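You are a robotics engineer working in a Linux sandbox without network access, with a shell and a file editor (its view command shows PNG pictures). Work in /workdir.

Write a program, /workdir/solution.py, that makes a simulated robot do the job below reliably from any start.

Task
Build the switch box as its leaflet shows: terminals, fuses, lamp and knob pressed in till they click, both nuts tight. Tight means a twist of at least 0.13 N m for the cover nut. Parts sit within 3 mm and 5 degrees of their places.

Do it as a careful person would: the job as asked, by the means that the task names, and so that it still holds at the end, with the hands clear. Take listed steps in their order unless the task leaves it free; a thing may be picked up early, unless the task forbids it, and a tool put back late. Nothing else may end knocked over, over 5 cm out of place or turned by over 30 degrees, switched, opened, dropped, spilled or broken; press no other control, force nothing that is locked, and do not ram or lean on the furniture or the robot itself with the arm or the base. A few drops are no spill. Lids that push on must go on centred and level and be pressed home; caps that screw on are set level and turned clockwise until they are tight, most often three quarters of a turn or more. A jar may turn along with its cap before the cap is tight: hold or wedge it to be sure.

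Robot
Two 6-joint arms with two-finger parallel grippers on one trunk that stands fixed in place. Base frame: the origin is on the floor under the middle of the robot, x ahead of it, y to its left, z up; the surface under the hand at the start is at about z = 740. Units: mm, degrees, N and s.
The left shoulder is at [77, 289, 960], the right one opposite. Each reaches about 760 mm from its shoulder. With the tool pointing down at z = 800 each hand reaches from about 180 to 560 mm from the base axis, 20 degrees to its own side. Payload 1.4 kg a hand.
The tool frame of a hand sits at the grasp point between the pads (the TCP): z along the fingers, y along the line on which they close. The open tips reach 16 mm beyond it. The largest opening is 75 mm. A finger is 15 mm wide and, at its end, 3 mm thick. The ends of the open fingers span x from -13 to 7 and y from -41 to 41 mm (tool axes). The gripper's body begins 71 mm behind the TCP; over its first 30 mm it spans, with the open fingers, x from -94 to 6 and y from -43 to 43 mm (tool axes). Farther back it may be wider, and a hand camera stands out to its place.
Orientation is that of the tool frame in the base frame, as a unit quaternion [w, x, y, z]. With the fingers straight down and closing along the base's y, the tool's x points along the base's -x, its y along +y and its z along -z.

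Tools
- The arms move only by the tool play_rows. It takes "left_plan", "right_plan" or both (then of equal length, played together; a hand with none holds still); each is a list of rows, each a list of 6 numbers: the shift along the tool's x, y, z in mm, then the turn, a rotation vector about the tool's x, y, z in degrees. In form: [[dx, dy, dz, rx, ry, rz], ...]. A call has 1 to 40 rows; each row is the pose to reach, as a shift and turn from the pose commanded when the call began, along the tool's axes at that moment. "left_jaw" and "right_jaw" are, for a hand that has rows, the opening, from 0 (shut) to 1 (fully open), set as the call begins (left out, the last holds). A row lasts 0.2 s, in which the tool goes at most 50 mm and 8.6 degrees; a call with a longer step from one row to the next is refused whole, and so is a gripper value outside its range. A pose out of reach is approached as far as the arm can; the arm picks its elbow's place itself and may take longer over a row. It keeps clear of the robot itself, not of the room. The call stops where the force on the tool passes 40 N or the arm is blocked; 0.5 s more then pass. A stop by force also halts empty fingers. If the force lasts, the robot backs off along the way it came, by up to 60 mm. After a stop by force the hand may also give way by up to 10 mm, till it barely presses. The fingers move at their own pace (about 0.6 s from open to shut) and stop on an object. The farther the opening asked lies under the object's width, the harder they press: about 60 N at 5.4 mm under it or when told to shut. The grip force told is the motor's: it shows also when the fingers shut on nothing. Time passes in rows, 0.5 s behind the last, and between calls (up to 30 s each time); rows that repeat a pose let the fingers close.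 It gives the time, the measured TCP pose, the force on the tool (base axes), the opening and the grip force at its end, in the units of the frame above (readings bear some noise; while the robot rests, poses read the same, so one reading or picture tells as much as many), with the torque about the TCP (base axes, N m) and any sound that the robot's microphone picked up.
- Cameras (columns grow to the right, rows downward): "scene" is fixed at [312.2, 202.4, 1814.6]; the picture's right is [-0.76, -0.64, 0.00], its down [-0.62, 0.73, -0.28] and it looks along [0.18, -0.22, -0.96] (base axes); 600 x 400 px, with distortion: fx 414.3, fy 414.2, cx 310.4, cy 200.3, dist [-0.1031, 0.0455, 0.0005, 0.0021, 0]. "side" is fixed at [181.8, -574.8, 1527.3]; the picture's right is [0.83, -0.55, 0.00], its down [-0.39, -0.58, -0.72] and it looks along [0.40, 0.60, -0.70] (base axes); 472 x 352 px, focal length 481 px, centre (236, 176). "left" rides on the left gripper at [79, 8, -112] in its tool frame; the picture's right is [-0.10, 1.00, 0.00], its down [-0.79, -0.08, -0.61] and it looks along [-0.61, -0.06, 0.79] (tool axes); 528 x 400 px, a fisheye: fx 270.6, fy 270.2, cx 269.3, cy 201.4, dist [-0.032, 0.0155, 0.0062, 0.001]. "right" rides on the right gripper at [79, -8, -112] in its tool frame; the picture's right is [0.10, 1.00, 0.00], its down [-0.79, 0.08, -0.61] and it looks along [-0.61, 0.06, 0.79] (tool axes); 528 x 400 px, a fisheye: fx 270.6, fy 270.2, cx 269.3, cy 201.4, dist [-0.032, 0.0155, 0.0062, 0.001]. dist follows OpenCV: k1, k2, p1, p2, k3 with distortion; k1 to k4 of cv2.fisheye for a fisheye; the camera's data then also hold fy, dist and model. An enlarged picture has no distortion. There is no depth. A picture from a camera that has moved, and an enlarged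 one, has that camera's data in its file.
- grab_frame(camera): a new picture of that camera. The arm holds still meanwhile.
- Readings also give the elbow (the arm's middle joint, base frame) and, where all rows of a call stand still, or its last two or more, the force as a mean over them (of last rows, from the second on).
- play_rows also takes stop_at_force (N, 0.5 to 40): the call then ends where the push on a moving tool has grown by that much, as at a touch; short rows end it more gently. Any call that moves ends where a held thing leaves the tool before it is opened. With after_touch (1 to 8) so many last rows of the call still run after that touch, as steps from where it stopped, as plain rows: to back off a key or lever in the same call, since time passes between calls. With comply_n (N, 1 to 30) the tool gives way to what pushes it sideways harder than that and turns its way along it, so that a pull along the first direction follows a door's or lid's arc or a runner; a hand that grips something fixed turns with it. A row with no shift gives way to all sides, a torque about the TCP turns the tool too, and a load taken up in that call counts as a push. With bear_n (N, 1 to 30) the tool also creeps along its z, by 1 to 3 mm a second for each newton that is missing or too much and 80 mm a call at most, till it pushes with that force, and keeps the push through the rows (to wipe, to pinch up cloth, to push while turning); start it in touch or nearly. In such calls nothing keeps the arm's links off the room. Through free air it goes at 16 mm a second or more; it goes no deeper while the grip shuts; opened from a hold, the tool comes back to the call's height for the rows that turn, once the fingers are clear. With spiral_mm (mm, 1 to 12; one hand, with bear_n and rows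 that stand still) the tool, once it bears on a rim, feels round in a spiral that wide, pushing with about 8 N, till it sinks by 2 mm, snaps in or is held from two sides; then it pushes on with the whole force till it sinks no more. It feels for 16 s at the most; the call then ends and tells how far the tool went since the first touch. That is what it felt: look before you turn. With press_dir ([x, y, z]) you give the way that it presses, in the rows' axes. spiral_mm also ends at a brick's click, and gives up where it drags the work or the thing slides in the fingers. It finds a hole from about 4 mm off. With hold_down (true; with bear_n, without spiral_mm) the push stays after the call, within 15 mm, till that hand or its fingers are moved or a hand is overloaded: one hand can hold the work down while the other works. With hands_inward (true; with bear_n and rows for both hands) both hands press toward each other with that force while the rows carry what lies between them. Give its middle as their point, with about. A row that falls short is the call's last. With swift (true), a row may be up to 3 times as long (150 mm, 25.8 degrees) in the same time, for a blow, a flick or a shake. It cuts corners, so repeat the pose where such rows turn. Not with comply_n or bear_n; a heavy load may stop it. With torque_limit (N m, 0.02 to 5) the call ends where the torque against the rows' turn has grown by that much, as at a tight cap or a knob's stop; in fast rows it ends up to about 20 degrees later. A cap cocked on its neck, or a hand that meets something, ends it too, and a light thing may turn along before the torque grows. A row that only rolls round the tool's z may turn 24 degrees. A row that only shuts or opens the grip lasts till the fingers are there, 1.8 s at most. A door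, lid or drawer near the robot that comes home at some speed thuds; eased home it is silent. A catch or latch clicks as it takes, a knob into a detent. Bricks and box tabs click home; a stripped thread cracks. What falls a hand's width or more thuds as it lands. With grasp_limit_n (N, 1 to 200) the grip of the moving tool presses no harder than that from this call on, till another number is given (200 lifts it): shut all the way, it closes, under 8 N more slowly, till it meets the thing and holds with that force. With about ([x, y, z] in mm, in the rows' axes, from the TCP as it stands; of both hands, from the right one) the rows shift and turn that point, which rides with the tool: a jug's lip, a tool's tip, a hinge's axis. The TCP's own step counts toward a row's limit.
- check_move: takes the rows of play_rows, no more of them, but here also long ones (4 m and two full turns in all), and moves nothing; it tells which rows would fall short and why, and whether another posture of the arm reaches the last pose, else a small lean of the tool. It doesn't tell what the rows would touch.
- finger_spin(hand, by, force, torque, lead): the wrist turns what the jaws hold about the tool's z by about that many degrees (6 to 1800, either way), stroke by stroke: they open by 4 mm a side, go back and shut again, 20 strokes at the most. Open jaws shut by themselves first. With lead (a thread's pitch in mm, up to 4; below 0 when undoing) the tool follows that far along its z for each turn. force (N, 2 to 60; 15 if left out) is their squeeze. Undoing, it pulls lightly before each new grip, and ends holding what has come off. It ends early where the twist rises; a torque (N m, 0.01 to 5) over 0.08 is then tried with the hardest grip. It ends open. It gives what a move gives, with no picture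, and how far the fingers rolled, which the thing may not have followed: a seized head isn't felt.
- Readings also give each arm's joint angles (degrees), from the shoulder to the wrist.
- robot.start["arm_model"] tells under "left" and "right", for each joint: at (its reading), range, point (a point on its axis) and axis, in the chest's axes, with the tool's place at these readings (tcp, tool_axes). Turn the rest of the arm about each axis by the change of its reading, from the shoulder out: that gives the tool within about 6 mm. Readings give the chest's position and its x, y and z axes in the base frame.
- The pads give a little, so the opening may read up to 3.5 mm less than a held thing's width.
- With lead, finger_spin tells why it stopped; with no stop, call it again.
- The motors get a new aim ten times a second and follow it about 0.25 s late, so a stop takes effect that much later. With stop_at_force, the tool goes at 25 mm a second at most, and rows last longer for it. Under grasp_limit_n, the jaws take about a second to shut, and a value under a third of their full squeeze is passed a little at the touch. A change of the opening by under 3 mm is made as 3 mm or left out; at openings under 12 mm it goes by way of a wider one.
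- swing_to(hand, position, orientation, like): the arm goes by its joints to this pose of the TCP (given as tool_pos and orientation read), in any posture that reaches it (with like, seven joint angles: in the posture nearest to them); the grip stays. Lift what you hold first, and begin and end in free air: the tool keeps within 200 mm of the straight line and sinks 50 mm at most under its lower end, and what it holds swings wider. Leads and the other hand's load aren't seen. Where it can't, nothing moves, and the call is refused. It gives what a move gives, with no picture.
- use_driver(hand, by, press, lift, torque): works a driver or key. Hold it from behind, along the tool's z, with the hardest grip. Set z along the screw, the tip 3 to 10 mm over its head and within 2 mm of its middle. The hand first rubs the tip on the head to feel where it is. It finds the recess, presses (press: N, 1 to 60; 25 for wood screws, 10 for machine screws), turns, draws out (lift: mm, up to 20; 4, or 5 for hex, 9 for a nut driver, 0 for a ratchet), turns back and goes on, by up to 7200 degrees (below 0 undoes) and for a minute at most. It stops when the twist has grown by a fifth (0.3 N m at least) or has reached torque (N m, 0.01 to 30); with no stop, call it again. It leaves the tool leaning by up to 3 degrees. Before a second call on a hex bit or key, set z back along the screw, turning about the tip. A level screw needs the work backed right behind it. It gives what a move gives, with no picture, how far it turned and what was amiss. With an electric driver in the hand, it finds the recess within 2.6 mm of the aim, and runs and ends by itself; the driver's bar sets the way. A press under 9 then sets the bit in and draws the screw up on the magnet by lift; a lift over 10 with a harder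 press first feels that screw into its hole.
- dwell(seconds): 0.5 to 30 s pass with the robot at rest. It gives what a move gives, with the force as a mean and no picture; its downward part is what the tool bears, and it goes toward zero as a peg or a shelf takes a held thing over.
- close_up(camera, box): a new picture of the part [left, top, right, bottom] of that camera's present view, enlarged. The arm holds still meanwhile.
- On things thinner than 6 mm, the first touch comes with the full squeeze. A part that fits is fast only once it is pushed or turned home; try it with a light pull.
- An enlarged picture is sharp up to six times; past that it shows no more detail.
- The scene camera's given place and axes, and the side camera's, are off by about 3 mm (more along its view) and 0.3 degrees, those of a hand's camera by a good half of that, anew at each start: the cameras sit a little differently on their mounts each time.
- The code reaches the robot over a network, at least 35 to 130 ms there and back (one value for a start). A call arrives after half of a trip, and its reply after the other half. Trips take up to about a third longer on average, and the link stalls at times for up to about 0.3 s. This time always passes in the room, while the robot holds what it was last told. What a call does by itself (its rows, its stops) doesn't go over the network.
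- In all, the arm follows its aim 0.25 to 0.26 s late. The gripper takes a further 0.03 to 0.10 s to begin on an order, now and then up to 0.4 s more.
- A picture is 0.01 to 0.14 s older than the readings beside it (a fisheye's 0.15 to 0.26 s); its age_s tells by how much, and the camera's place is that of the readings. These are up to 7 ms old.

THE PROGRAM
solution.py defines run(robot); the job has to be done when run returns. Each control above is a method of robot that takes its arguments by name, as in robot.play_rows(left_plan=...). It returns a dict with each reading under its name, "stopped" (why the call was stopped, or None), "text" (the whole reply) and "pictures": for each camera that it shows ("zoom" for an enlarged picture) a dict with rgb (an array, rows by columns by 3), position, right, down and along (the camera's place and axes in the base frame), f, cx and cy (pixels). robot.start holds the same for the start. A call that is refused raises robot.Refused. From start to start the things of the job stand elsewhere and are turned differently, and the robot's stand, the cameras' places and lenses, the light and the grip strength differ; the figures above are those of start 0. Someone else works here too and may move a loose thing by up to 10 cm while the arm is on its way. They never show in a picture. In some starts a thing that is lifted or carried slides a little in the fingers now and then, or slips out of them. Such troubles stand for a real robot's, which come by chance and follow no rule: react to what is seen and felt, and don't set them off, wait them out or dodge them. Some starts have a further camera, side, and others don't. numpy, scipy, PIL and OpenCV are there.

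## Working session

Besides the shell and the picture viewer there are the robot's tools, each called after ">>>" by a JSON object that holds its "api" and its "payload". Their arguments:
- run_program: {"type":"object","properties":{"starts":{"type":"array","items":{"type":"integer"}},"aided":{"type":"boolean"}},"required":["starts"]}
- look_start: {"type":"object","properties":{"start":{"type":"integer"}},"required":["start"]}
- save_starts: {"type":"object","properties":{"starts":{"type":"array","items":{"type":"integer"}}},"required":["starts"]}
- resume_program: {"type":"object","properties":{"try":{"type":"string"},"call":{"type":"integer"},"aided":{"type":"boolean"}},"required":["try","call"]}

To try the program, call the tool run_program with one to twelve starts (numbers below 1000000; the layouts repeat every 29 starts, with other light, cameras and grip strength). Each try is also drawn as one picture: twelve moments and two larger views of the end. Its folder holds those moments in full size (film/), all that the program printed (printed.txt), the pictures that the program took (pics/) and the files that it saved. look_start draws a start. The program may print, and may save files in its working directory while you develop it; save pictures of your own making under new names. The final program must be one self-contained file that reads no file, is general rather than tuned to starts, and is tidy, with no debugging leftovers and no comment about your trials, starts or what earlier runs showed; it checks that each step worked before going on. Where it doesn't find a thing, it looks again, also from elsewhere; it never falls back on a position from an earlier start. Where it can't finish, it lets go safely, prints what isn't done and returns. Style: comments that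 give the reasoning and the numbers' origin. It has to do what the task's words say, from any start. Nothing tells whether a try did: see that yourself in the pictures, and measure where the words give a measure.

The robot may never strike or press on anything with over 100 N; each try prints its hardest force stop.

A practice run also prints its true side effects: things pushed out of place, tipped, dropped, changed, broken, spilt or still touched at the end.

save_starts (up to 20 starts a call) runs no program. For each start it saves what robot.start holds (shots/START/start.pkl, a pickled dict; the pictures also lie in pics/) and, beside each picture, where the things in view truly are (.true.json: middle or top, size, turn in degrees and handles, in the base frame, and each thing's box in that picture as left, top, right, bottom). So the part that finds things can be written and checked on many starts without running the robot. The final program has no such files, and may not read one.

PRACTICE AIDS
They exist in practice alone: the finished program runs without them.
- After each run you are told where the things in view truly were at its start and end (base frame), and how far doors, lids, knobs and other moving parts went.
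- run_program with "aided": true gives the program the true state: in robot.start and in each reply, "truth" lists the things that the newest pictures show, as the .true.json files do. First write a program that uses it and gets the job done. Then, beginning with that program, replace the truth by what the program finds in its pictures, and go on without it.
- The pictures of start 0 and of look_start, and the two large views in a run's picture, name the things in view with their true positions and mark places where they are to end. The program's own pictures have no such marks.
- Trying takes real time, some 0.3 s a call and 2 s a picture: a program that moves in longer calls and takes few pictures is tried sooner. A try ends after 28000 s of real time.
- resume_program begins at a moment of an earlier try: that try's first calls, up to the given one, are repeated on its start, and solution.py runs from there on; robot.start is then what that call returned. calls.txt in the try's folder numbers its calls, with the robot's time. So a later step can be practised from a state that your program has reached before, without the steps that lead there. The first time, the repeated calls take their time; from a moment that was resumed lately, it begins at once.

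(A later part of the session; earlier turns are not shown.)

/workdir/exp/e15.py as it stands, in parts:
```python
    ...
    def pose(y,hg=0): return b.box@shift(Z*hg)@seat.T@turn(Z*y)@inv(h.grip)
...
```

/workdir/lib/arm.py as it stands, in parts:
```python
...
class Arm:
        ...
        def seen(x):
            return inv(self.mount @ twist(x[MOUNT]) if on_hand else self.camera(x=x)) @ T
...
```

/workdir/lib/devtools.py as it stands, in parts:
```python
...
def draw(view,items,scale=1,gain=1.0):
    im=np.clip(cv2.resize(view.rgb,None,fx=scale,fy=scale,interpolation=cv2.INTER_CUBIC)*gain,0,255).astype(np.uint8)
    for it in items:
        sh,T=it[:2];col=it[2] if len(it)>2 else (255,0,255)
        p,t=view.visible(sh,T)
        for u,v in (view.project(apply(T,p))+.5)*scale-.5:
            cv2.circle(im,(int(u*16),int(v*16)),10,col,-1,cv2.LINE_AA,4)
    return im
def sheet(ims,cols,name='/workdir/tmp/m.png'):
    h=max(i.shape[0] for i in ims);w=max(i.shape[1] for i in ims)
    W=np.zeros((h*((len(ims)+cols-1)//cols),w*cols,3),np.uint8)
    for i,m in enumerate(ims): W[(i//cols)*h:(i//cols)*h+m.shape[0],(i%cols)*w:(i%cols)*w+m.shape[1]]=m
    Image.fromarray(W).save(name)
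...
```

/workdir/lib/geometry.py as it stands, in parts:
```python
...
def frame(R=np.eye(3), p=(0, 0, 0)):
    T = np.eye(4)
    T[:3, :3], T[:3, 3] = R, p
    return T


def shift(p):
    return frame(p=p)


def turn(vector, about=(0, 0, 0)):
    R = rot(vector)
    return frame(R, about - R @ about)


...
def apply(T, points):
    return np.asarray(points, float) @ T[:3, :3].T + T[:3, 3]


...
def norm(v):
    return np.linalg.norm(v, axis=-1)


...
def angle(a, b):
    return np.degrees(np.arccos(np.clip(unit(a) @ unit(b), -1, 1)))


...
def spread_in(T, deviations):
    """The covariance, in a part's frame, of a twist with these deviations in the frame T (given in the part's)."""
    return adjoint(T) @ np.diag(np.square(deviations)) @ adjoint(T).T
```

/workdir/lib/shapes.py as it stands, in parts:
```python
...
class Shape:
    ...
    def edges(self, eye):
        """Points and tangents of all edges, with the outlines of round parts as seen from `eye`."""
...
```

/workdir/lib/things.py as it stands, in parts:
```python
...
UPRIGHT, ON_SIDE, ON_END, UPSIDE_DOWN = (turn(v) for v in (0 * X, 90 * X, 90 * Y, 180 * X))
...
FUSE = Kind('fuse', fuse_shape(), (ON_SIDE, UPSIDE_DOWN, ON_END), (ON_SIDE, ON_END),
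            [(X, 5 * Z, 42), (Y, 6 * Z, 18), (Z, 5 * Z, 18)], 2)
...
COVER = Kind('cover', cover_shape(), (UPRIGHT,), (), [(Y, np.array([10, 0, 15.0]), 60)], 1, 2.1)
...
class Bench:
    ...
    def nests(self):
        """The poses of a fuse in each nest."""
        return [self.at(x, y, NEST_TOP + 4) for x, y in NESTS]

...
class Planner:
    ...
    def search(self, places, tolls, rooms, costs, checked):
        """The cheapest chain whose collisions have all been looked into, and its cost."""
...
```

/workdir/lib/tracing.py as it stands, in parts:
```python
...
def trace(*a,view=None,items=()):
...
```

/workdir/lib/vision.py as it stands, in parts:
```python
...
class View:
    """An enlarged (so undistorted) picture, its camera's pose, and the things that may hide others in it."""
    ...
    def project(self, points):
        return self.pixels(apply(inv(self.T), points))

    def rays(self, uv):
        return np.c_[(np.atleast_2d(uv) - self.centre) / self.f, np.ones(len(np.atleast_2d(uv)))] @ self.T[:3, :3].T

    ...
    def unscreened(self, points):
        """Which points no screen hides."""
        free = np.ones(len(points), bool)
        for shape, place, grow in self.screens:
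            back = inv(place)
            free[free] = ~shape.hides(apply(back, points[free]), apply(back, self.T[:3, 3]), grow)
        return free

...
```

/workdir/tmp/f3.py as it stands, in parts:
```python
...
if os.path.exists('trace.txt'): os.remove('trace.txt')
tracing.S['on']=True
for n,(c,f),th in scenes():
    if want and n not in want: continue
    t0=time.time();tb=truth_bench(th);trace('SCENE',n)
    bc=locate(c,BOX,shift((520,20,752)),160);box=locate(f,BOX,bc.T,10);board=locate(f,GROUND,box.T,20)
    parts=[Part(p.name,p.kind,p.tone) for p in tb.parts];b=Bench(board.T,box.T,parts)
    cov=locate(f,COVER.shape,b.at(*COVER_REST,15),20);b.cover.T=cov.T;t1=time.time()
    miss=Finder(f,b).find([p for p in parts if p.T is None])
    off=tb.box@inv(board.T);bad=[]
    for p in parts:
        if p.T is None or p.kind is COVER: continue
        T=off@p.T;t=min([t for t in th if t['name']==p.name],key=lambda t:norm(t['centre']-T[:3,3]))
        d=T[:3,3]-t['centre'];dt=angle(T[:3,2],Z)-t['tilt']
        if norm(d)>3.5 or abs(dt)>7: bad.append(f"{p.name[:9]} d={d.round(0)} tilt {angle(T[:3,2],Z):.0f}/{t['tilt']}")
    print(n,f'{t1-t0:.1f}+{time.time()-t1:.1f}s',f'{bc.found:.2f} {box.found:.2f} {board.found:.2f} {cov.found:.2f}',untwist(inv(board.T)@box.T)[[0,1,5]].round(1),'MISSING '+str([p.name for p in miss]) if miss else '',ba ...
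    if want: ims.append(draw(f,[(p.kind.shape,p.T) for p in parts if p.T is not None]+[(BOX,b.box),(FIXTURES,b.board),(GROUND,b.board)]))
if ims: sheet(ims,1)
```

```bash
cd /workdir/tmp && grep -e found -e knob -e nut trace.txt | cut -c1-170 | head -90
```

```text
[ 7s]   cand cover nut [459.87 360.15 750.92] [ 0.    0.85 -0.53] 402.93 0.59 0.95 0.77 
[ 7s]   cand cover nut [459.94 360.71 748.37] [ 0.04 -0.64  0.77] 395.42 0.58 0.92 0.75 
[ 7s]   cand cover nut [460.31 360.31 751.01] [ 0.12  0.84 -0.54] 394.43 0.55 0.93 0.74 
[ 7s]   cand cover nut [459.22 360.27 747.99] [ 0.06 -0.17  0.98] 394.13 0.51 0.86 0.68 
[ 7s]   cand cover nut [461.07 362.79 749.13] [0.39 0.84 0.38] 393.93 0.59 0.92 0.76 
[ 7s]   cand cover nut [459.71 360.14 750.94] [-0.11  0.85 -0.51] 393.73 0.56 0.94 0.75 
[ 7s]   cand cover nut [461.22 363.1  748.67] [0.3  0.82 0.49] 393.12 0.61 0.92 0.76 
[ 7s]   cand cover nut [460.99 362.96 749.17] [-0.14  0.25 -0.96] 392.83 0.46 0.91 0.69 
[ 7s]   cand cover nut [ 332.36 -147.84  747.35] [ 0. -0.  1.] 427.57 0.92 0.93 0.93 
[ 7s]   cand cover nut [ 332.39 -149.66  747.45] [-0.  0. -1.] 423.45 0.60 0.93 0.76 
[ 7s]   cand cover nut [ 332.61 -145.07  750.75] [0. 1. 0.] 394.65 0.52 0.85 0.69 
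[ 7s]   cand cover nut [ 332.   -145.08  750.75] [0. 1. 0.] 389.79 0.52 0.84 0.68 
[ 7s]   cand cover nut [ 333.25 -145.39  750.75] [-0.  1.  0.] 389.52 0.45 0.84 0.65 
[ 7s]   cand cover nut [ 332.34 -149.99  750.75] [ 0.  1. -0.] 388.91 0.52 0.84 0.68 
[ 7s]   cand cover nut [ 332.93 -149.95  750.75] [0. 1. 0.] 388.04 0.50 0.83 0.66 
[ 7s]   cand cover nut [ 331.99 -149.94  750.75] [-0.  1.  0.] 386.39 0.52 0.83 0.68 
[ 7s]   cand fluted knob [494.68 217.58 765.76] [ 0.  1. -0.] 293.82 0.64 0.60 0.62 
[ 7s]   cand fluted knob [494.58 217.34 765.76] [-0.  1. -0.] 293.39 0.65 0.58 0.62 
[ 7s]   cand fluted knob [494.69 217.59 765.76] [-0.  1. -0.] 286.31 0.64 0.60 0.62 
[ 7s]   cand fluted knob [494.55 217.35 765.76] [ 0.  1. -0.] 285.43 0.65 0.60 0.62 
[ 7s]   cand fluted knob [494.45 217.22 765.76] [0. 1. 0.] 251.13 0.56 0.60 0.58 
[ 7s]   cand fluted knob [494.73 217.04 765.75] [-0.01  1.   -0.  ] 249.75 0.59 0.61 0.60 
[ 8s]   cand fluted knob [494.55 217.35 765.75] [ 0.01  1.   -0.  ] 242.22 0.65 0.58 0.61 
[ 8s]   cand fluted knob [494.78 217.53 765.75] [-0.01  1.    0.  ] 241.20 0.63 0.60 0.61 
[ 8s]   cand fluted knob [ 488.4  -114.46  765.75] [0. 1. 0.] 336.55 0.48 0.54 0.51 
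[ 8s]   cand fluted knob [ 487.81 -114.87  765.75] [-0.  1. -0.] 333.25 0.54 0.53 0.53 
[ 8s]   cand fluted knob [ 487.65 -114.54  765.76] [ 0.  1. -0.] 332.73 0.49 0.51 0.50 
[ 8s]   cand fluted knob [ 488.87 -111.64  765.76] [-0.  1. -0.] 325.84 0.47 0.57 0.52 
[ 8s]   cand fluted knob [ 487.78 -111.97  764.95] [ 0.01  0.99 -0.11] 304.37 0.56 0.66 0.61 
[ 8s]   cand fluted knob [ 489.1  -111.52  765.76] [-0.01  1.    0.  ] 300.65 0.45 0.55 0.50 
[ 8s]   cand fluted knob [ 488.56 -113.82  764.99] [-0.01  0.99 -0.12] 290.72 0.39 0.65 0.52 
[ 8s]   cand fluted knob [ 489.28 -111.93  765.02] [0.01 0.99 0.12] 286.45 0.46 0.67 0.57 
[ 8s]   cand fluted knob [ 436.65 -207.39  765.75] [-0.  1. -0.] 515.51 0.50 0.75 0.62 
[ 8s]   cand fluted knob [ 436.26 -208.23  765.75] [0. 1. 0.] 514.79 0.52 0.72 0.62 
[ 8s]   cand fluted knob [ 435.68 -209.17  765.75] [-0.  1.  0.] 514.03 0.54 0.72 0.63 
[ 8s]   cand fluted knob [ 435.69 -206.35  765.75] [-0.  1. -0.] 513.82 0.45 0.74 0.59 
[ 8s]   cand fluted knob [ 434.82 -207.52  765.75] [0. 1. 0.] 513.22 0.40 0.76 0.58 
[ 8s]   cand fluted knob [ 435.56 -207.51  765.75] [-0.  1. -0.] 512.93 0.37 0.75 0.56 
[ 8s]   cand fluted knob [ 433.96 -208.37  765.75] [ 0.  1. -0.] 512.54 0.53 0.73 0.63 
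[ 8s]   cand fluted knob [ 434.52 -208.89  765.75] [0. 1. 0.] 509.88 0.53 0.73 0.63 
[ 8s] found cover nut 0.93 [ 332.36 -147.84  747.35] [0, np.float64(0.77), np.float64(0.93)] 
[ 8s] found green terminal 0.83 [ 422.8  -145.92  759.05] [np.float64(0.83)] 
[ 8s] found fuse carrier 0.80 [ 557.64 -217.13  771.3 ] [np.float64(0.44), np.float64(0.64), np.float64(0.8)] 
[ 8s] found cover nut 0.77 [459.87 360.15 750.92] [0, 0, np.float64(0.77)] 
[ 8s] found cable grommet 0.76 [492.59 217.03 764.65] [np.float64(0.54), np.float64(0.72), np.float64(0.76)] 
[ 8s] found blue terminal 0.76 [ 547.95 -188.14  759.06] [0, np.float64(0.4), np.float64(0.76)] 
[ 8s] found cable grommet 0.72 [ 488.06 -111.27  764.65] [0, np.float64(0.54), np.float64(0.72)] 
[ 8s] found fuse carrier 0.64 [ 586.6  -128.49  761.05] [np.float64(0.44), np.float64(0.64)] 
[ 8s] found fluted knob 0.63 [ 433.96 -208.37  765.75] [0, 0, np.float64(0.63)] 
[ 8s] found grey terminal 0.62 [ 642.57 -179.36  759.05] [np.float64(0.62)] 
[ 8s] found pilot lamp 0.58 [ 558.87 -278.8   768.05] [np.float64(0.58)] 
[ 15s]   cand cover nut [ 468.02 -193.8   759.26] [ 0. -0.  1.] 421.15 0.90 0.94 0.92 
[ 15s]   cand cover nut [ 467.6  -195.32  759.36] [-0.  0. -1.] 418.26 0.60 0.94 0.77 
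[ 15s]   cand cover nut [ 468.71 -191.32  762.66] [0. 1. 0.] 384.02 0.48 0.86 0.67 
[ 15s]   cand cover nut [ 469.41 -191.36  762.66] [0. 1. 0.] 378.48 0.50 0.85 0.68 
[ 15s]   cand cover nut [ 468.01 -191.26  762.66] [-0.  1.  0.] 376.90 0.48 0.85 0.66 
[ 15s]   cand cover nut [ 467.57 -195.72  762.66] [0. 1. 0.] 376.45 0.51 0.83 0.67 
[ 15s]   cand cover nut [ 467.42 -191.64  762.66] [ 0.  1. -0.] 375.91 0.49 0.82 0.66 
[ 15s]   cand cover nut [ 470.28 -191.98  762.66] [-0.  1. -0.] 372.55 0.47 0.81 0.64 
[ 15s]   cand cover nut [431.68 276.61 759.57] [-0.1   0.13  0.99] 238.52 0.96 0.56 0.76 
[ 15s]   cand cover nut [431.69 276.57 760.45] [-0.1  -0.13 -0.99] 236.91 0.71 0.55 0.63 
[ 15s]   cand cover nut [432.02 273.7  762.66] [-0.  1.  0.] 208.40 0.45 0.54 0.50 
[ 15s]   cand cover nut [433.16 274.15 762.66] [-0.  1.  0.] 208.35 0.44 0.55 0.50 
[ 15s]   cand cover nut [430.99 276.58 761.45] [0.   0.99 0.16] 207.93 0.44 0.55 0.49 
[ 15s]   cand cover nut [433.75 274.58 762.66] [0. 1. 0.] 207.49 0.43 0.57 0.50 
[ 15s]   cand cover nut [430.87 276.37 761.44] [0.   0.99 0.17] 207.34 0.44 0.56 0.50 
[ 16s]   cand cover nut [431.6  277.14 761.48] [-0.    0.99  0.15] 207.34 0.46 0.54 0.50 
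[ 16s]   cand fluted knob [705.81 369.84 751.61] [-0.54  0.    0.84] 693.36 0.00 0.98 0.49 
[ 16s]   cand fluted knob [705.6  369.51 753.02] [ 0.14  0.84 -0.53] 690.42 0.00 0.98 0.49 
[ 16s]   cand fluted knob [706.07 370.28 749.78] [-0.29 -0.   -0.96] 689.19 0.00 0.98 0.49 
[ 16s]   cand fluted knob [705.6  369.51 753.03] [-0.27  0.84  0.47] 687.48 0.00 0.98 0.49 
[ 16s]   cand fluted knob [705.62 369.54 752.9 ] [-0.14  0.84  0.53] 686.25 0.00 0.98 0.49 
[ 16s]   cand fluted knob [705.76 369.77 751.93] [-0.54 -0.   -0.84] 685.02 0.00 0.98 0.49 
[ 16s]   cand fluted knob [706.03 370.21 750.09] [-0.29  0.    0.96] 682.57 0.00 0.98 0.49 
[ 16s]   cand fluted knob [705.62 369.53 752.92] [ 0.27  0.84 -0.47] 682.57 0.00 0.98 0.49 
[ 16s]   cand fluted knob [559.33 372.03 753.66] [ 0.01  1.   -0.  ] 204.35 0.35 0.51 0.43 
[ 16s]   cand fluted knob [557.27 370.68 753.66] [-0.  1.  0.] 202.82 0.17 0.41 0.29 
[ 16s]   cand fluted knob [551.4  371.65 753.66] [-0.  1. -0.] 201.00 0.51 0.46 0.48 
[ 16s]   cand fluted knob [554.57 372.06 753.66] [-0.01  1.   -0.  ] 200.90 0.41 0.51 0.46 
[ 16s]   cand fluted knob [553.4  372.56 747.96] [-0.  0. -1.] 194.00 0.13 0.36 0.25 
[ 16s]   cand fluted knob [553.34 369.77 753.66] [-0.  1.  0.] 186.78 0.27 0.34 0.30 
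[ 16s]   cand fluted knob [555.29 371.09 753.66] [ 0.  1. -0.] 183.71 0.15 0.43 0.29 
[ 16s]   cand fluted knob [557.87 370.69 753.66] [-0.  1. -0.] 177.94 0.15 0.37 0.26 
[ 16s]   cand fluted knob [ 565.48 -152.06  765.66] [ 0.01  1.   -0.  ] 241.53 0.39 0.40 0.39 
[ 16s]   cand fluted knob [ 564.28 -151.59  765.66] [-0.01  1.    0.  ] 238.58 0.43 0.38 0.40 
[ 16s]   cand fluted knob [ 565.29 -152.    765.66] [-0.01  1.   -0.  ] 231.46 0.36 0.41 0.38 
[ 16s]   cand fluted knob [ 565.14 -153.3   765.66] [-0.  1.  0.] 228.52 0.50 0.39 0.44 
[ 16s]   cand fluted knob [ 564.57 -151.5   765.66] [-0.  1. -0.] 218.78 0.43 0.38 0.40 
[ 16s]   cand fluted knob [ 565.56 -151.31  765.66] [-0.  1.  0.] 216.52 0.43 0.37 0.40 
[ 16s]   cand fluted knob [ 565.38 -150.76  765.66] [-0.  1. -0.] 210.23 0.41 0.35 0.38 
```

View /workdir/tmp/m.png

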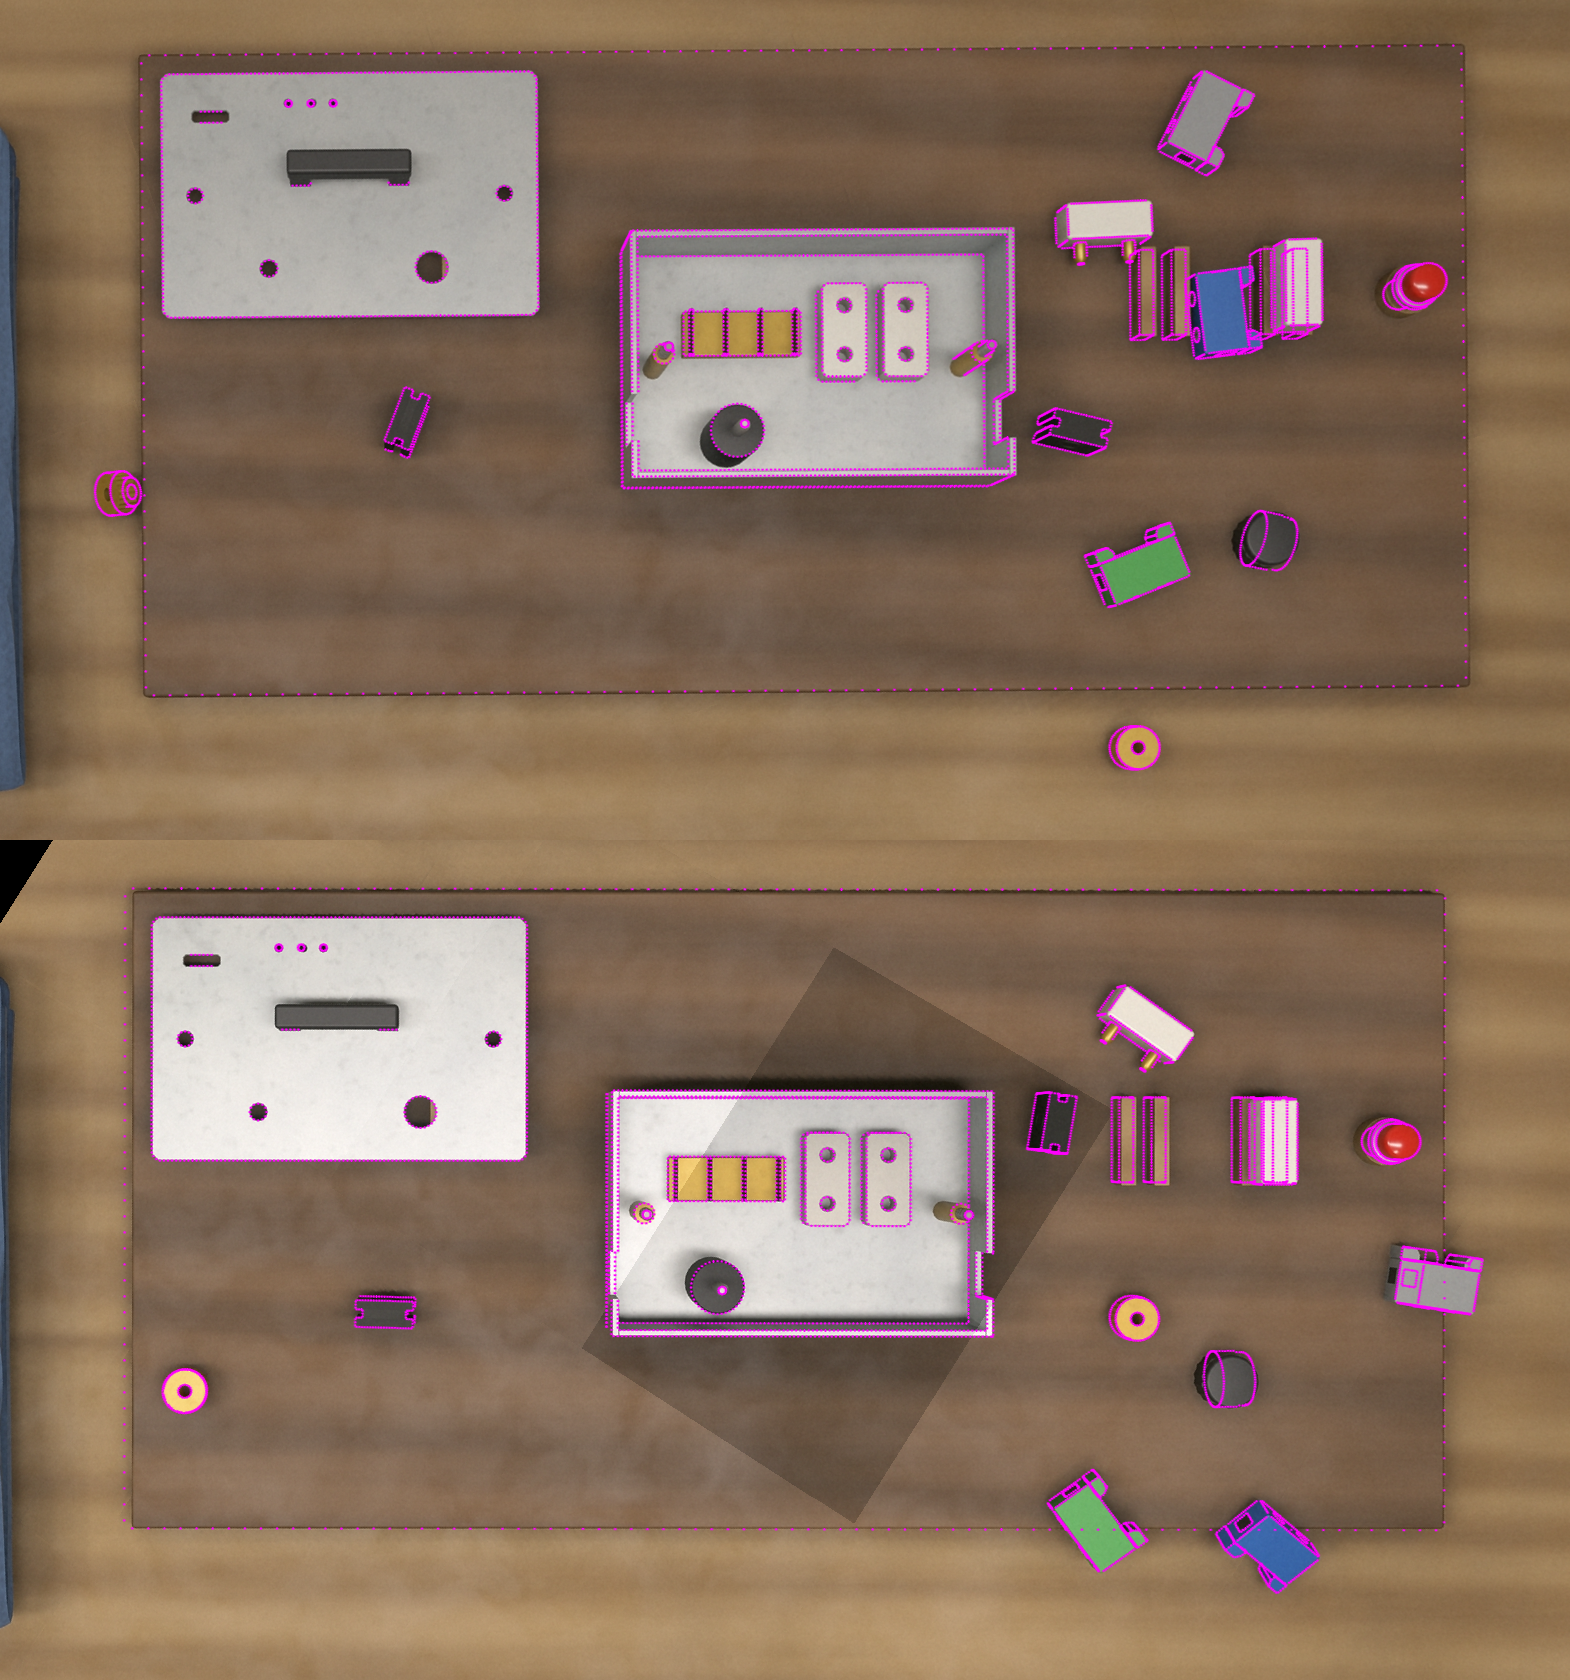

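```bash
cd /workdir && cat > lib/finding.py <<'E'
from things import *

# ----------------------------------------------------------------------------------------------------
# Finding the things
# ----------------------------------------------------------------------------------------------------

# Colours are taken as logarithms against the board's, which takes out the light. Hues: red and blue over green.
HUES = {'wood': (-0.01, -0.04), 'plain': (-0.19, 0.18), 'blue': (-0.54, 0.61), 'green': (-0.73, -0.34),
        'brass': (-0.02, -0.43), 'red': (1.08, -0.07)}
TABLE_COLOUR = np.array([0.25, 0.27, 0.18])
# Plain things differ in their level of green: black is -0.3 (0.1 where it gleams), a grey terminal 0.4, a fuse 0.77.
DARK_BELOW, PALE_ABOVE, FUSE_ABOVE = 0.15, -0.05, 0.58


def outlines(view, shape, T, tone=None):
    """The outlines of a shape's solids in a view; with a tone, of those that have it (pale, if not painted)."""
    return [cv2.convexHull(view.project(apply(T, hull)).astype(np.float32))[:, 0]
            for k, hull in enumerate(shape.hulls) if tone in (None, shape.tones.get(k, 'pale'))]


def fill(image, polygons, value, rim=0):
    for polygon in polygons:
        polygon = np.int32(np.clip(polygon, -1e4, 1e4) * 16)
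        cv2.fillConvexPoly(image, polygon, value, shift=4)
        if rim:
            cv2.polylines(image, [polygon], True, value, 2 * rim, shift=4)
    return image


def on_level(view, uv, z):
    """The point at the height z that shows at a pixel."""
    ray = view.rays(uv)[0]
    return view.T[:3, 3] + ray * (z - view.T[2, 3]) / min(ray[2], -0.01)


def along_sight(view, T, z):
    """T, shifted along the line of sight till its origin is at the height z."""
    return frame(T[:3, :3], on_level(view, view.project(T[:3, 3]), z))


def locate(view, shape, T, reach, rise=0.05):
    """The best fit of a large thing that stands level, within `reach` mm of T and turned any way."""
    pixels, best = reach * view.f / norm(T[:3, 3] - view.T[:3, 3]), None
    for yaw in sorted(range(-87, 91, 3), key=abs):
        for S in search(view, shape, T @ turn(Z * yaw), pixels, count=2):
            start = along_sight(view, frame(T[:3, :3] @ rot(Z * yaw), S[:3, 3]), T[2, 3])
            fit = Fit([view], shape, start, (8, 8, rise, 0.02, 0.02, 3), (12, 8, 6, 4, 2.5, 1.5, 1.2))
            best = fit if best is None or fit.found * fit.count > best.found * best.count else best
        if best.found > 0.6:
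            break
    return best


class Finder:
    """Finds loose parts in one view: by colour, then by outline in every way that they may lie, then by edges."""

    def __init__(self, view, bench, parts):
        self.view, self.bench, self.parts, self.sightings = view, bench, list(parts), {}
        view.screens += [(BOX, bench.box, 0.5), (FIXTURES, bench.board, -1.0)]
        log = np.log(cv2.GaussianBlur(view.rgb.astype(np.float32), (0, 0), 1.2) + 10)
        uv = (np.array(list(np.ndindex(30, 30))) + 0.5) / 30 * view.size
        ground = np.array([on_level(view, p, bench.board[2, 3]) for p in uv])
        off_board = (np.abs(apply(inv(bench.board), ground)[:, :2]) > BOARD_HALF).any(axis=1)
        wood = log[uv[:, 1].astype(int), uv[:, 0].astype(int)] - np.outer(off_board, TABLE_COLOUR)
        log -= np.median(wood[view.unscreened(ground) | (np.arange(len(uv)) == 0)], axis=0).astype(np.float32)
        self.level = log[..., 1]
        far = np.array([(log[..., 0] - self.level - red) ** 2 + (log[..., 2] - self.level - blue) ** 2
                        for red, blue in HUES.values()])
        like = np.exp((far.min(axis=0) - far) / 0.02)
        like = dict(zip(HUES, like / like.sum(axis=0)))
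        like['dark'], like['pale'] = like['plain'] * (self.level < DARK_BELOW), like['plain'] * (self.level > PALE_ABOVE)
        # A pixel votes for a tone (1) or against it (-1); where a known thing has that tone, it says nothing.
        self.votes = {tone: (2 * share - 1) * view.rgb.any(axis=2) for tone, share in like.items()}
        for shape, T, _ in view.screens:
            if shape is not FIXTURES:
                self.strike_out(shape, T)
        for part in bench.parts:
            if part.T is not None and part not in parts:
                self.strike_out(part.kind.shape, part.T)

    def strike_out(self, shape, T):
        """Small parts may still be found on the box and the cover, where those have another tone."""
        if (apply(inv(self.view.T) @ T, shape.corners)[:, 2] > 1).any():
            for tone, votes in self.votes.items():
                fill(votes, outlines(self.view, shape, T, tone if shape in (BOX, COVER.shape) else None), 0, rim=3)

    def find(self):
        """Gives the parts their poses, the surest first. Returns those that are not seen."""
        while self.parts:
            blobs = {tone: self.blobs(tone) for tone in {part.tone for part in self.parts}}
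            options = [(*self.sighting(part, blob), part) for part in self.parts for blob in blobs[part.tone]]
            score, T, part = max(options, key=lambda option: option[0], default=(0, None, None))
            trace('found', part and part.name, score, T is not None and np.r_[T[:3, 3], T[2, :3]], np.sort([o[0] for o in options if o[2] is part])[-3:])
            if score < 0.45:
                break
            part.T = T
            self.strike_out(part.kind.shape, T)
            self.parts.remove(part)
        return self.parts

    def blobs(self, tone):
        """Boxes round the patches of a tone: left, top, width, height and their area."""
        mask = cv2.morphologyEx(np.uint8(self.votes[tone] > 0.2), cv2.MORPH_OPEN, np.ones((7, 7)))
        return [tuple(blob) for blob in cv2.connectedComponentsWithStats(mask)[2][1:] if blob[4] > 150]

    def sighting(self, part, blob):
        """How well (0 to 1) the part explains a blob, and in which pose."""
        key = part.kind, part.tone, blob
        if key not in self.sightings:
            self.sightings[key] = max(self.candidates(part, blob), key=lambda option: option[0], default=(0, None))
        return self.sightings[key]

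    def ways(self, part, spot):
        """Groups of like poses that a part may have at a spot, each group with a toll for how unlikely it is."""
        kind, board = part.kind, self.bench.board
        local = apply(inv(board), spot)
        leans = [np.eye(4)] + [turn(np.cross(Z, board[:3, k]) * np.sign(local[k]) * degrees)
                               for k in (0, 1) for degrees in (17, 33) if abs(abs(local[k]) - BOARD_HALF[k] - 5) < 22]
        for (k, lie), lean in itertools.product(enumerate(kind.lies), leans):
            yaws = np.arange(0, 360 // (len(kind.twins) if abs(lie[2, 2]) > 0.9 else 1), 15)
            for some in np.split(yaws, 4 if len(yaws) == 24 else 1):
                yield 0.02 * k, [shift(spot) @ lean @ turn(Z * yaw) @ lie for yaw in some]
        for T in self.bench.nests():
            if kind is FUSE and norm((T[:3, 3] - spot)[:2]) < 25:
                yield 0, [T]

    def rested(self, part, T):
        """T, shifted along the line of sight till the part rests on what is under it. A slight tilt is dropped."""
        kind = part.kind
        ups = np.vstack([(T @ kind.twins)[:, :3, :3] @ lie[2, :3] for lie in (UPRIGHT, *kind.lies)])
        up = ups[ups[:, 2].argmax()]
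        level = angle(up, Z) < 6
        if level:
            T = frame(rot(np.degrees(np.cross(up, Z))) @ T[:3, :3], T[:3, 3])
        for _ in range(3):
            skin = apply(T, kind.shape.skin)
            floor = self.bench.floor(T[None, :3, 3] if level else skin, part)
            T = along_sight(self.view, T, T[2, 3] + np.percentile(floor - skin[:, 2], 100 if level else 97))
        return T

    def candidates(self, part, blob):
        view, shape = self.view, part.kind.shape
        middle, z = np.add(blob[:2], np.divide(blob[2:4], 2)), self.bench.board[2, 3]
        z = self.bench.floor(on_level(view, middle, z + 10)[None], part)[0]
        spot = on_level(view, middle, z + 10) - 10 * Z
        scale = view.f / max(apply(inv(view.T), spot)[2], 1)       # pixels a mm; the outlines are matched at one a mm
        area = blob[4] / scale ** 2
        if not 60 < area < 3500:
            return
        radius = int(1.3 * part.kind.radius) + 4
        size = (np.divide(blob[2:4], scale) + 2 * radius).astype(int)
        corner = middle - size * scale / 2

        def cut(image):
            warp = np.c_[np.eye(2) * scale, corner]
            return cv2.warpAffine(cv2.blur(image, (round(scale),) * 2), warp, size.tolist(), flags=cv2.WARP_INVERSE_MAP | 1)

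        def outline(T, origin, extent):
            return fill(np.zeros(extent[::-1], np.float32), [(p - origin) / scale for p in outlines(view, shape, T)], 1)

        def match(T):
            template = outline(T, view.project(T[:3, 3]) - radius * scale, (2 * radius,) * 2)
            _, gain, _, at = cv2.minMaxLoc(cv2.matchTemplate(votes, template, cv2.TM_CCORR))
            return gain, frame(T[:3, :3], on_level(view, corner + np.add(at, radius) * scale, T[2, 3]))
        votes = np.max([cut(self.votes[tone]) for tone in {part.tone, *shape.tones.values()}], axis=0)
        matches = [(*max(map(match, poses), key=lambda m: m[0]), toll) for toll, poses in self.ways(part, spot)]
        matches.sort(key=lambda m: -m[0] * (1 - 2 * m[2]))
        blurs = np.array([2, 1.3, 0.8, 0.6]) * scale ** 0.8 + 0.4
        for gain, T, toll in matches[:10]:
            if gain > max(0.8 * matches[0][0], 0.4 * min(area, 400)):
                T = Fit([view], shape, T, spread_in(frame(T[:3, :3].T), (3, 3, 0.5, 9, 9, 10)), blurs).T
                T = self.rested(part, T)
                fit = Fit([view], shape, T, spread_in(frame(T[:3, :3].T), (1, 1, 0.1, 0.3, 0.3, 3)), blurs[-2:])
                inside = outline(fit.T, corner, size) > 0
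                filled = votes[inside].sum() / max(inside.sum(), min(area, 1.3 * inside.sum()), 1)
                score = fit.found * (0.5 + 0.5 * filled) + 0.15 * filled - toll
                if part.tone == 'pale' and inside.any():
                    light = np.percentile(cut(self.level)[inside], 70)
                    score -= np.clip((FUSE_ABOVE - light) * (1 if part.kind is FUSE else -1), 0, 0.15)
                trace('  cand', part.name, fit.T[:3, 3], fit.T[2, :3], gain, toll, fit.found, filled, score)
                yield score, fit.T
E
python3 - <<'E'
s=open('/workdir/tmp/f3.py').read()
s=s.replace("box=locate(f,BOX,bc.T,10);board=locate(f,GROUND,box.T,20)","board=locate(f,GROUND,bc.T,20,8);dz=752-board.T[2,3];f.T=shift(Z*dz)@f.T;board.T=shift(Z*dz)@board.T;box=locate(f,BOX,board.T,10)")
s=s.replace("miss=Finder(f,b).find([p for p in parts if p.T is None])","miss=Finder(f,b,[p for p in parts if p.T is None]).find()")
s=s.replace("f'{bc.found","f'{dz:.1f} {bc.found").replace("if want: ims.append(draw(f,","f.screens=[]\n    if want: ims.append(draw(f,")
open('/workdir/tmp/f3.py','w').write(s)
E
cd tmp && python3 f3.py
```

```text
0 1.1+4.6s -1.2 0.77 0.75 0.81 0.97 [ 0.7 -0.1 -0. ]  ['cover nut d=[2. 2. 1.] tilt 12/0']
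1 1.0+4.0s -4.4 0.74 0.80 0.80 0.97 [ 0.5  0.4 -0.1]  ['cover nut d=[ 0.  1. -2.] tilt 42/52']
2 1.0+4.9s 2.6 0.79 0.82 0.70 0.98 [ 0.5  0.  -0.1]  ['cover nut d=[2. 1. 1.] tilt 11/0', 'fluted kn d=[ 0. -1.  2.] tilt 22/0']
3 0.9+5.0s 6.8 0.74 0.84 0.69 0.95 [-0.4 -0.8 -0.2]  ['cover nut d=[-1.  2.  1.] tilt 10/0']
4 0.9+4.0s 5.3 0.78 0.79 0.66 0.94 [ 0.3 -0.6 -0. ]  ['fluted kn d=[-0.  0.  0.] tilt 180/0']
7 1.1+5.3s 2.5 0.82 0.84 0.90 0.93 [ 0.2 -0.2 -0. ]  []
8 1.0+3.3s 1.5 0.81 0.81 0.77 0.97 [ 0.7 -0.6 -0. ]  ['cover nut d=[1. 1. 1.] tilt 11/0', 'fluted kn d=[ 0. -2.  2.] tilt 11/0']
9 1.1+5.0s 4.6 0.74 0.80 0.84 0.97 [ 0.  -0.5 -0. ]  ['grey term d=[-0. -1.  3.] tilt 101/90', 'blue term d=[ 0. -1.  1.] tilt 99/90', 'fuse carr d=[-5. -3. 12.] tilt 80/90', 'cover nut d=[2. 1. 1.] tilt 14/0']
10 1.0+5.0s 5.9 0.75 0.84 0.86 0.95 [ 0.3 -0.  -0. ]  ['cable gro d=[ 2. -1.  0.] tilt 12/0', 'pilot lam d=[-2.  2.  7.] tilt 6/0']
11 0.9+4.1s 2.8 0.79 0.79 0.74 0.98 [ 0.6 -0.  -0. ]  ['cover nut d=[ 1. -2.  1.] tilt 12/0', 'fluted kn d=[ 0. -1.  0.] tilt 12/0']
12 1.1+4.4s 1.1 0.76 0.80 0.85 0.97 [ 0.2  0.5 -0.1]  []
13 1.0+4.7s 1.2 0.81 0.81 0.70 0.97 [ 0.3 -0.3 -0. ]  []
14 1.1+5.1s 4.0 0.80 0.83 0.74 0.97 [ 0.5  0.4 -0.2]  []
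15 1.0+4.8s 4.1 0.77 0.79 0.75 0.97 [-0.   0.5 -0.1]  []
16 0.9+5.5s 1.0 0.74 0.77 0.74 0.97 [ 0.5  0.4 -0.1]  []
17 1.1+3.8s 7.4 0.74 0.82 0.84 0.94 [ 0.4 -0.3 -0. ]  []
18 0.9+4.4s 7.5 0.73 0.77 0.74 0.96 [ 0.4 -0.4 -0. ]  ['cover nut d=[ 1. -2.  1.] tilt 10/0']
19 1.0+4.7s 5.0 0.76 0.83 0.86 0.94 [ 0.2 -0.5 -0. ]  ['fuse carr d=[ 2. -3. -2.] tilt 68/79']
20 1.0+4.7s -1.4 0.78 0.76 0.67 0.94 [ 0.2 -0.4  0. ]  ['fuse carr d=[ 1. -2.  1.] tilt 77/90', 'fuse carr d=[-2. -2. -7.] tilt 90/100']
21 0.9+5.4s 6.9 0.72 0.81 0.82 0.97 [ 0.4 -0.2  0. ]  ['cover nut d=[1. 1. 1.] tilt 9/0']
22 1.0+4.4s 10.4 0.69 0.77 0.73 0.98 [ 0.2  0.1 -0.1]  ['fuse carr d=[ 0. -1.  2.] tilt 81/90', 'cover nut d=[ 0. -1.  1.] tilt 9/0', 'pilot lam d=[ 0. -1.  4.] tilt 9/0', 'fluted kn d=[ 0. -1.  2.] tilt 12/0']
23 1.1+6.6s 2.6 0.79 0.82 0.85 0.96 [-0.1 -0.1 -0. ]  ['grey term d=[ 4. -5. -2.] tilt 87/90', 'cover nut d=[2. 0. 1.] tilt 15/0']
24 1.3+4.0s 5.7 0.74 0.79 0.69 0.95 [ 1.3  0.4 -0.2]  ['cable gro d=[ 4. -0.  1.] tilt 14/0', 'grey term d=[-3.  3.  8.] tilt 11/90', 'fuse carr d=[ 0. -1.  1.] tilt 83/90', 'cover nut d=[0. 2. 0.] tilt 0/180']
25 1.2+3.8s 2.8 0.80 0.81 0.82 0.97 [-0.  -0.2 -0.1]  ['grey term d=[-1.  1.  8.] tilt 11/90', 'cover nut d=[1. 0. 1.] tilt 11/0', 'fluted kn d=[-0. -0.  5.] tilt 90/0']
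26 1.1+4.0s 0.8 0.80 0.79 0.63 0.98 [ 1.  -0.1  0. ]  ['blue term d=[ 0. -1.  7.] tilt 82/0', 'fuse carr d=[ 1. -0.  1.] tilt 172/180', 'pilot lam d=[ 1. -0.  4.] tilt 7/0']
27 1.0+5.3s 4.8 0.82 0.83 0.89 0.90 [ 0.4 -0.8 -0. ]  ['cable gro d=[ 1. -1.  3.] tilt 78/90']
28 1.0+3.9s 3.8 0.77 0.85 0.76 0.97 [ 0.8 -0.  -0.1]  ['grey term d=[ 2. -1.  8.] tilt 82/90']
29 1.1+4.7s 2.1 0.79 0.82 0.94 0.92 [ 0.3 -0.3 -0. ]  ['grey term d=[-4. -1.  8.] tilt 14/90']
33 1.1+4.6s 5.5 0.80 0.82 0.88 0.95 [ 0.  -0.7 -0. ]  ['fluted kn d=[-1.  1.  0.] tilt 180/0']
34 1.0+4.1s 2.6 0.74 0.80 0.88 0.96 [-0.1 -0.3  0. ] MISSING ['cable grommet'] ['cable gro d=[-4.  0.  1.] tilt 16/0', 'grey term d=[ 0. -2.  3.] tilt 98/90']
35 1.0+4.2s -1.6 0.73 0.74 0.78 0.98 [ 0.2  0.4 -0. ]  ['cover nut d=[1. 1. 1.] tilt 8/0', 'pilot lam d=[-1.  4.  8.] tilt 7/0']
```

```bash
cd /workdir && python3 - <<'E'
s=open('lib/finding.py').read()
s=s.replace("""                yield 0.02 * k, [shift(spot) @ lean @ turn(Z * yaw) @ lie for yaw in some]
""","""                yield 0.02 * k, lean is not leans[0], [shift(spot) @ lean @ turn(Z * yaw) @ lie for yaw in some]
""")
s=s.replace("yield 0, [T]","yield 0, False, [T]")
s=s.replace('each group with a toll for how unlikely it is.','with a toll for an unlikely lie, and if they lean.')
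a=s.index("        matches = [(*max(map(match");b=s.index("                inside = outline(fit.T")
s=s[:a]+"""        matches = [(*max(map(match, poses), key=lambda m: m[0]), toll, leans) for toll, leans, poses in self.ways(part, spot)]
        matches.sort(key=lambda m: -m[0] * (1 - 2 * m[2]))
        # Anywhere else a part may lean on a neighbour, but it has to fit clearly better for that.
        matches = matches[:10] + [(gain, T, toll + 0.1, True) for gain, T, toll, leans in matches[:2] if not leans]
        blurs = np.array([2, 1.3, 0.8, 0.6]) * scale ** 0.8 + 0.4
        for gain, T, toll, leans in matches:
            if gain > max(0.8 * matches[0][0], 0.4 * min(area, 400)):
                tilt = 9 if leans else 0.1
                T = self.rested(part, Fit([view], shape, T, level_spread(T, 3, 0.5, tilt, 10), blurs).T)
                fit = Fit([view], shape, T, level_spread(T, 1, 0.1, 0.1, 3), blurs[-2:])
"""+s[b:]
s=s.replace("""def locate(""",'''def level_spread(T, aside, up, tilt, yaw):
    """The covariance of the pose T from its deviations in the room's axes."""
    return spread_in(frame(T[:3, :3].T), (aside, aside, up, tilt, tilt, yaw))


def locate(''')
open('lib/finding.py','w').write(s)
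s=open('tmp/f3.py').read()
s=s.replace("""tilt {angle(T[:3,2],Z):.0f}/{t['tilt']}")""","""tilt {angle(T[:3,2],Z):.0f}/{t['tilt']}");crop(f,apply(inv(off),t['centre']),p,n)""")
s=s.replace("tracing.S['on']=True","""tracing.S['on']=True
crops=[]
def crop(f,c,p,n):
    c=f.project(c);k=3;S=270
    v=View(dict(rgb=cv2.warpAffine(f.rgb,np.array([[k,0,S/2-k*c[0]],[0,k,S/2-k*c[1]]]),(S,S),flags=cv2.INTER_CUBIC),f=f.f*k,cx=(f.centre[0]-c[0])*k+S/2+.5,cy=(f.centre[1]-c[1])*k+S/2+.5),f.T)
    crops.extend([cv2.putText(draw(v,[],1,1.2),str(n),(3,18),0,.6,(255,255,255),1),draw(v,[(p.kind.shape,p.T)] if p.T is not None else [],1,1.2)])""")
s=s.replace("        if p.T is None or p.kind is COVER: continue","""        if p.T is None:
            for t in th:
                if t['name']==p.name: crop(f,apply(inv(off),t['centre']),p,n)
        if p.T is None or p.kind is COVER: continue""")
s+="if crops: sheet(crops[:36],6,'/workdir/tmp/c.png')\n"
s=s.replace("    print(n,f'{t1","    if bad or miss: print(n,f'{t1")
open('tmp/f3.py','w').write(s)
E
cd tmp && python3 f3.py
```

```text
1 1.0+5.1s -4.4 0.74 0.80 0.80 0.97 [ 0.5  0.4 -0.1]  ['cover nut d=[ 0.  1. -2.] tilt 42/52']
2 1.1+5.4s 2.6 0.79 0.82 0.70 0.98 [ 0.5  0.  -0.1]  ['cover nut d=[2. 1. 1.] tilt 11/0', 'fluted kn d=[ 0. -1.  2.] tilt 22/0']
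3 1.0+5.8s 6.8 0.74 0.84 0.69 0.95 [-0.4 -0.8 -0.2]  ['cover nut d=[-1.  2.  1.] tilt 10/0']
9 1.0+6.6s 4.6 0.74 0.80 0.84 0.97 [ 0.  -0.5 -0. ]  ['blue term d=[ 0. -1.  1.] tilt 99/90']
10 1.2+6.4s 5.9 0.75 0.84 0.86 0.95 [ 0.3 -0.  -0. ]  ['cable gro d=[ 2. -1.  0.] tilt 12/0']
11 1.1+4.9s 2.8 0.79 0.79 0.74 0.98 [ 0.6 -0.  -0. ]  ['fluted kn d=[ 0. -1.  0.] tilt 12/0']
18 1.1+4.9s 7.5 0.73 0.77 0.74 0.96 [ 0.4 -0.4 -0. ]  ['cover nut d=[ 1. -2.  1.] tilt 10/0']
19 1.0+5.3s 5.0 0.76 0.83 0.86 0.94 [ 0.2 -0.5 -0. ]  ['fuse carr d=[ 2. -3. -2.] tilt 68/79']
20 1.1+5.5s -1.4 0.78 0.76 0.67 0.94 [ 0.2 -0.4  0. ]  ['fuse carr d=[-2. -2. -7.] tilt 90/100', 'fuse carr d=[ 1. -2.  1.] tilt 77/90']
22 1.0+5.7s 10.4 0.69 0.77 0.73 0.98 [ 0.2  0.1 -0.1]  ['fuse carr d=[ 0. -1.  2.] tilt 82/90']
23 1.1+7.8s 2.6 0.79 0.82 0.85 0.96 [-0.1 -0.1 -0. ]  ['grey term d=[ 4. -5. -2.] tilt 87/90']
24 1.4+5.0s 5.7 0.74 0.79 0.69 0.95 [ 1.3  0.4 -0.2]  ['cable gro d=[ 4. -0.  1.] tilt 14/0', 'cover nut d=[0. 2. 0.] tilt 0/180']
25 1.3+4.9s 2.8 0.80 0.81 0.82 0.97 [-0.  -0.2 -0.1]  ['grey term d=[ 0. -1.  7.] tilt 0/90', 'cover nut d=[1. 0. 1.] tilt 11/0', 'fluted kn d=[-0. -0.  5.] tilt 90/0']
26 1.1+4.5s 0.8 0.80 0.79 0.63 0.98 [ 1.  -0.1  0. ]  ['fuse carr d=[ 1. -0.  1.] tilt 173/180']
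27 1.1+5.8s 4.8 0.82 0.83 0.89 0.90 [ 0.4 -0.8 -0. ]  ['cable gro d=[ 1. -1.  3.] tilt 78/90']
28 1.0+4.7s 3.8 0.77 0.85 0.76 0.97 [ 0.8 -0.  -0.1]  ['grey term d=[ 2. -1.  8.] tilt 82/90']
29 1.2+5.7s 2.1 0.79 0.82 0.94 0.92 [ 0.3 -0.3 -0. ]  ['grey term d=[-4. -1.  8.] tilt 13/90']
34 1.0+4.8s 2.6 0.74 0.80 0.88 0.96 [-0.1 -0.3  0. ] MISSING ['cable grommet'] ['cable gro d=[-4.  0.  1.] tilt 16/0', 'grey term d=[ 0. -2.  3.] tilt 98/90']
```

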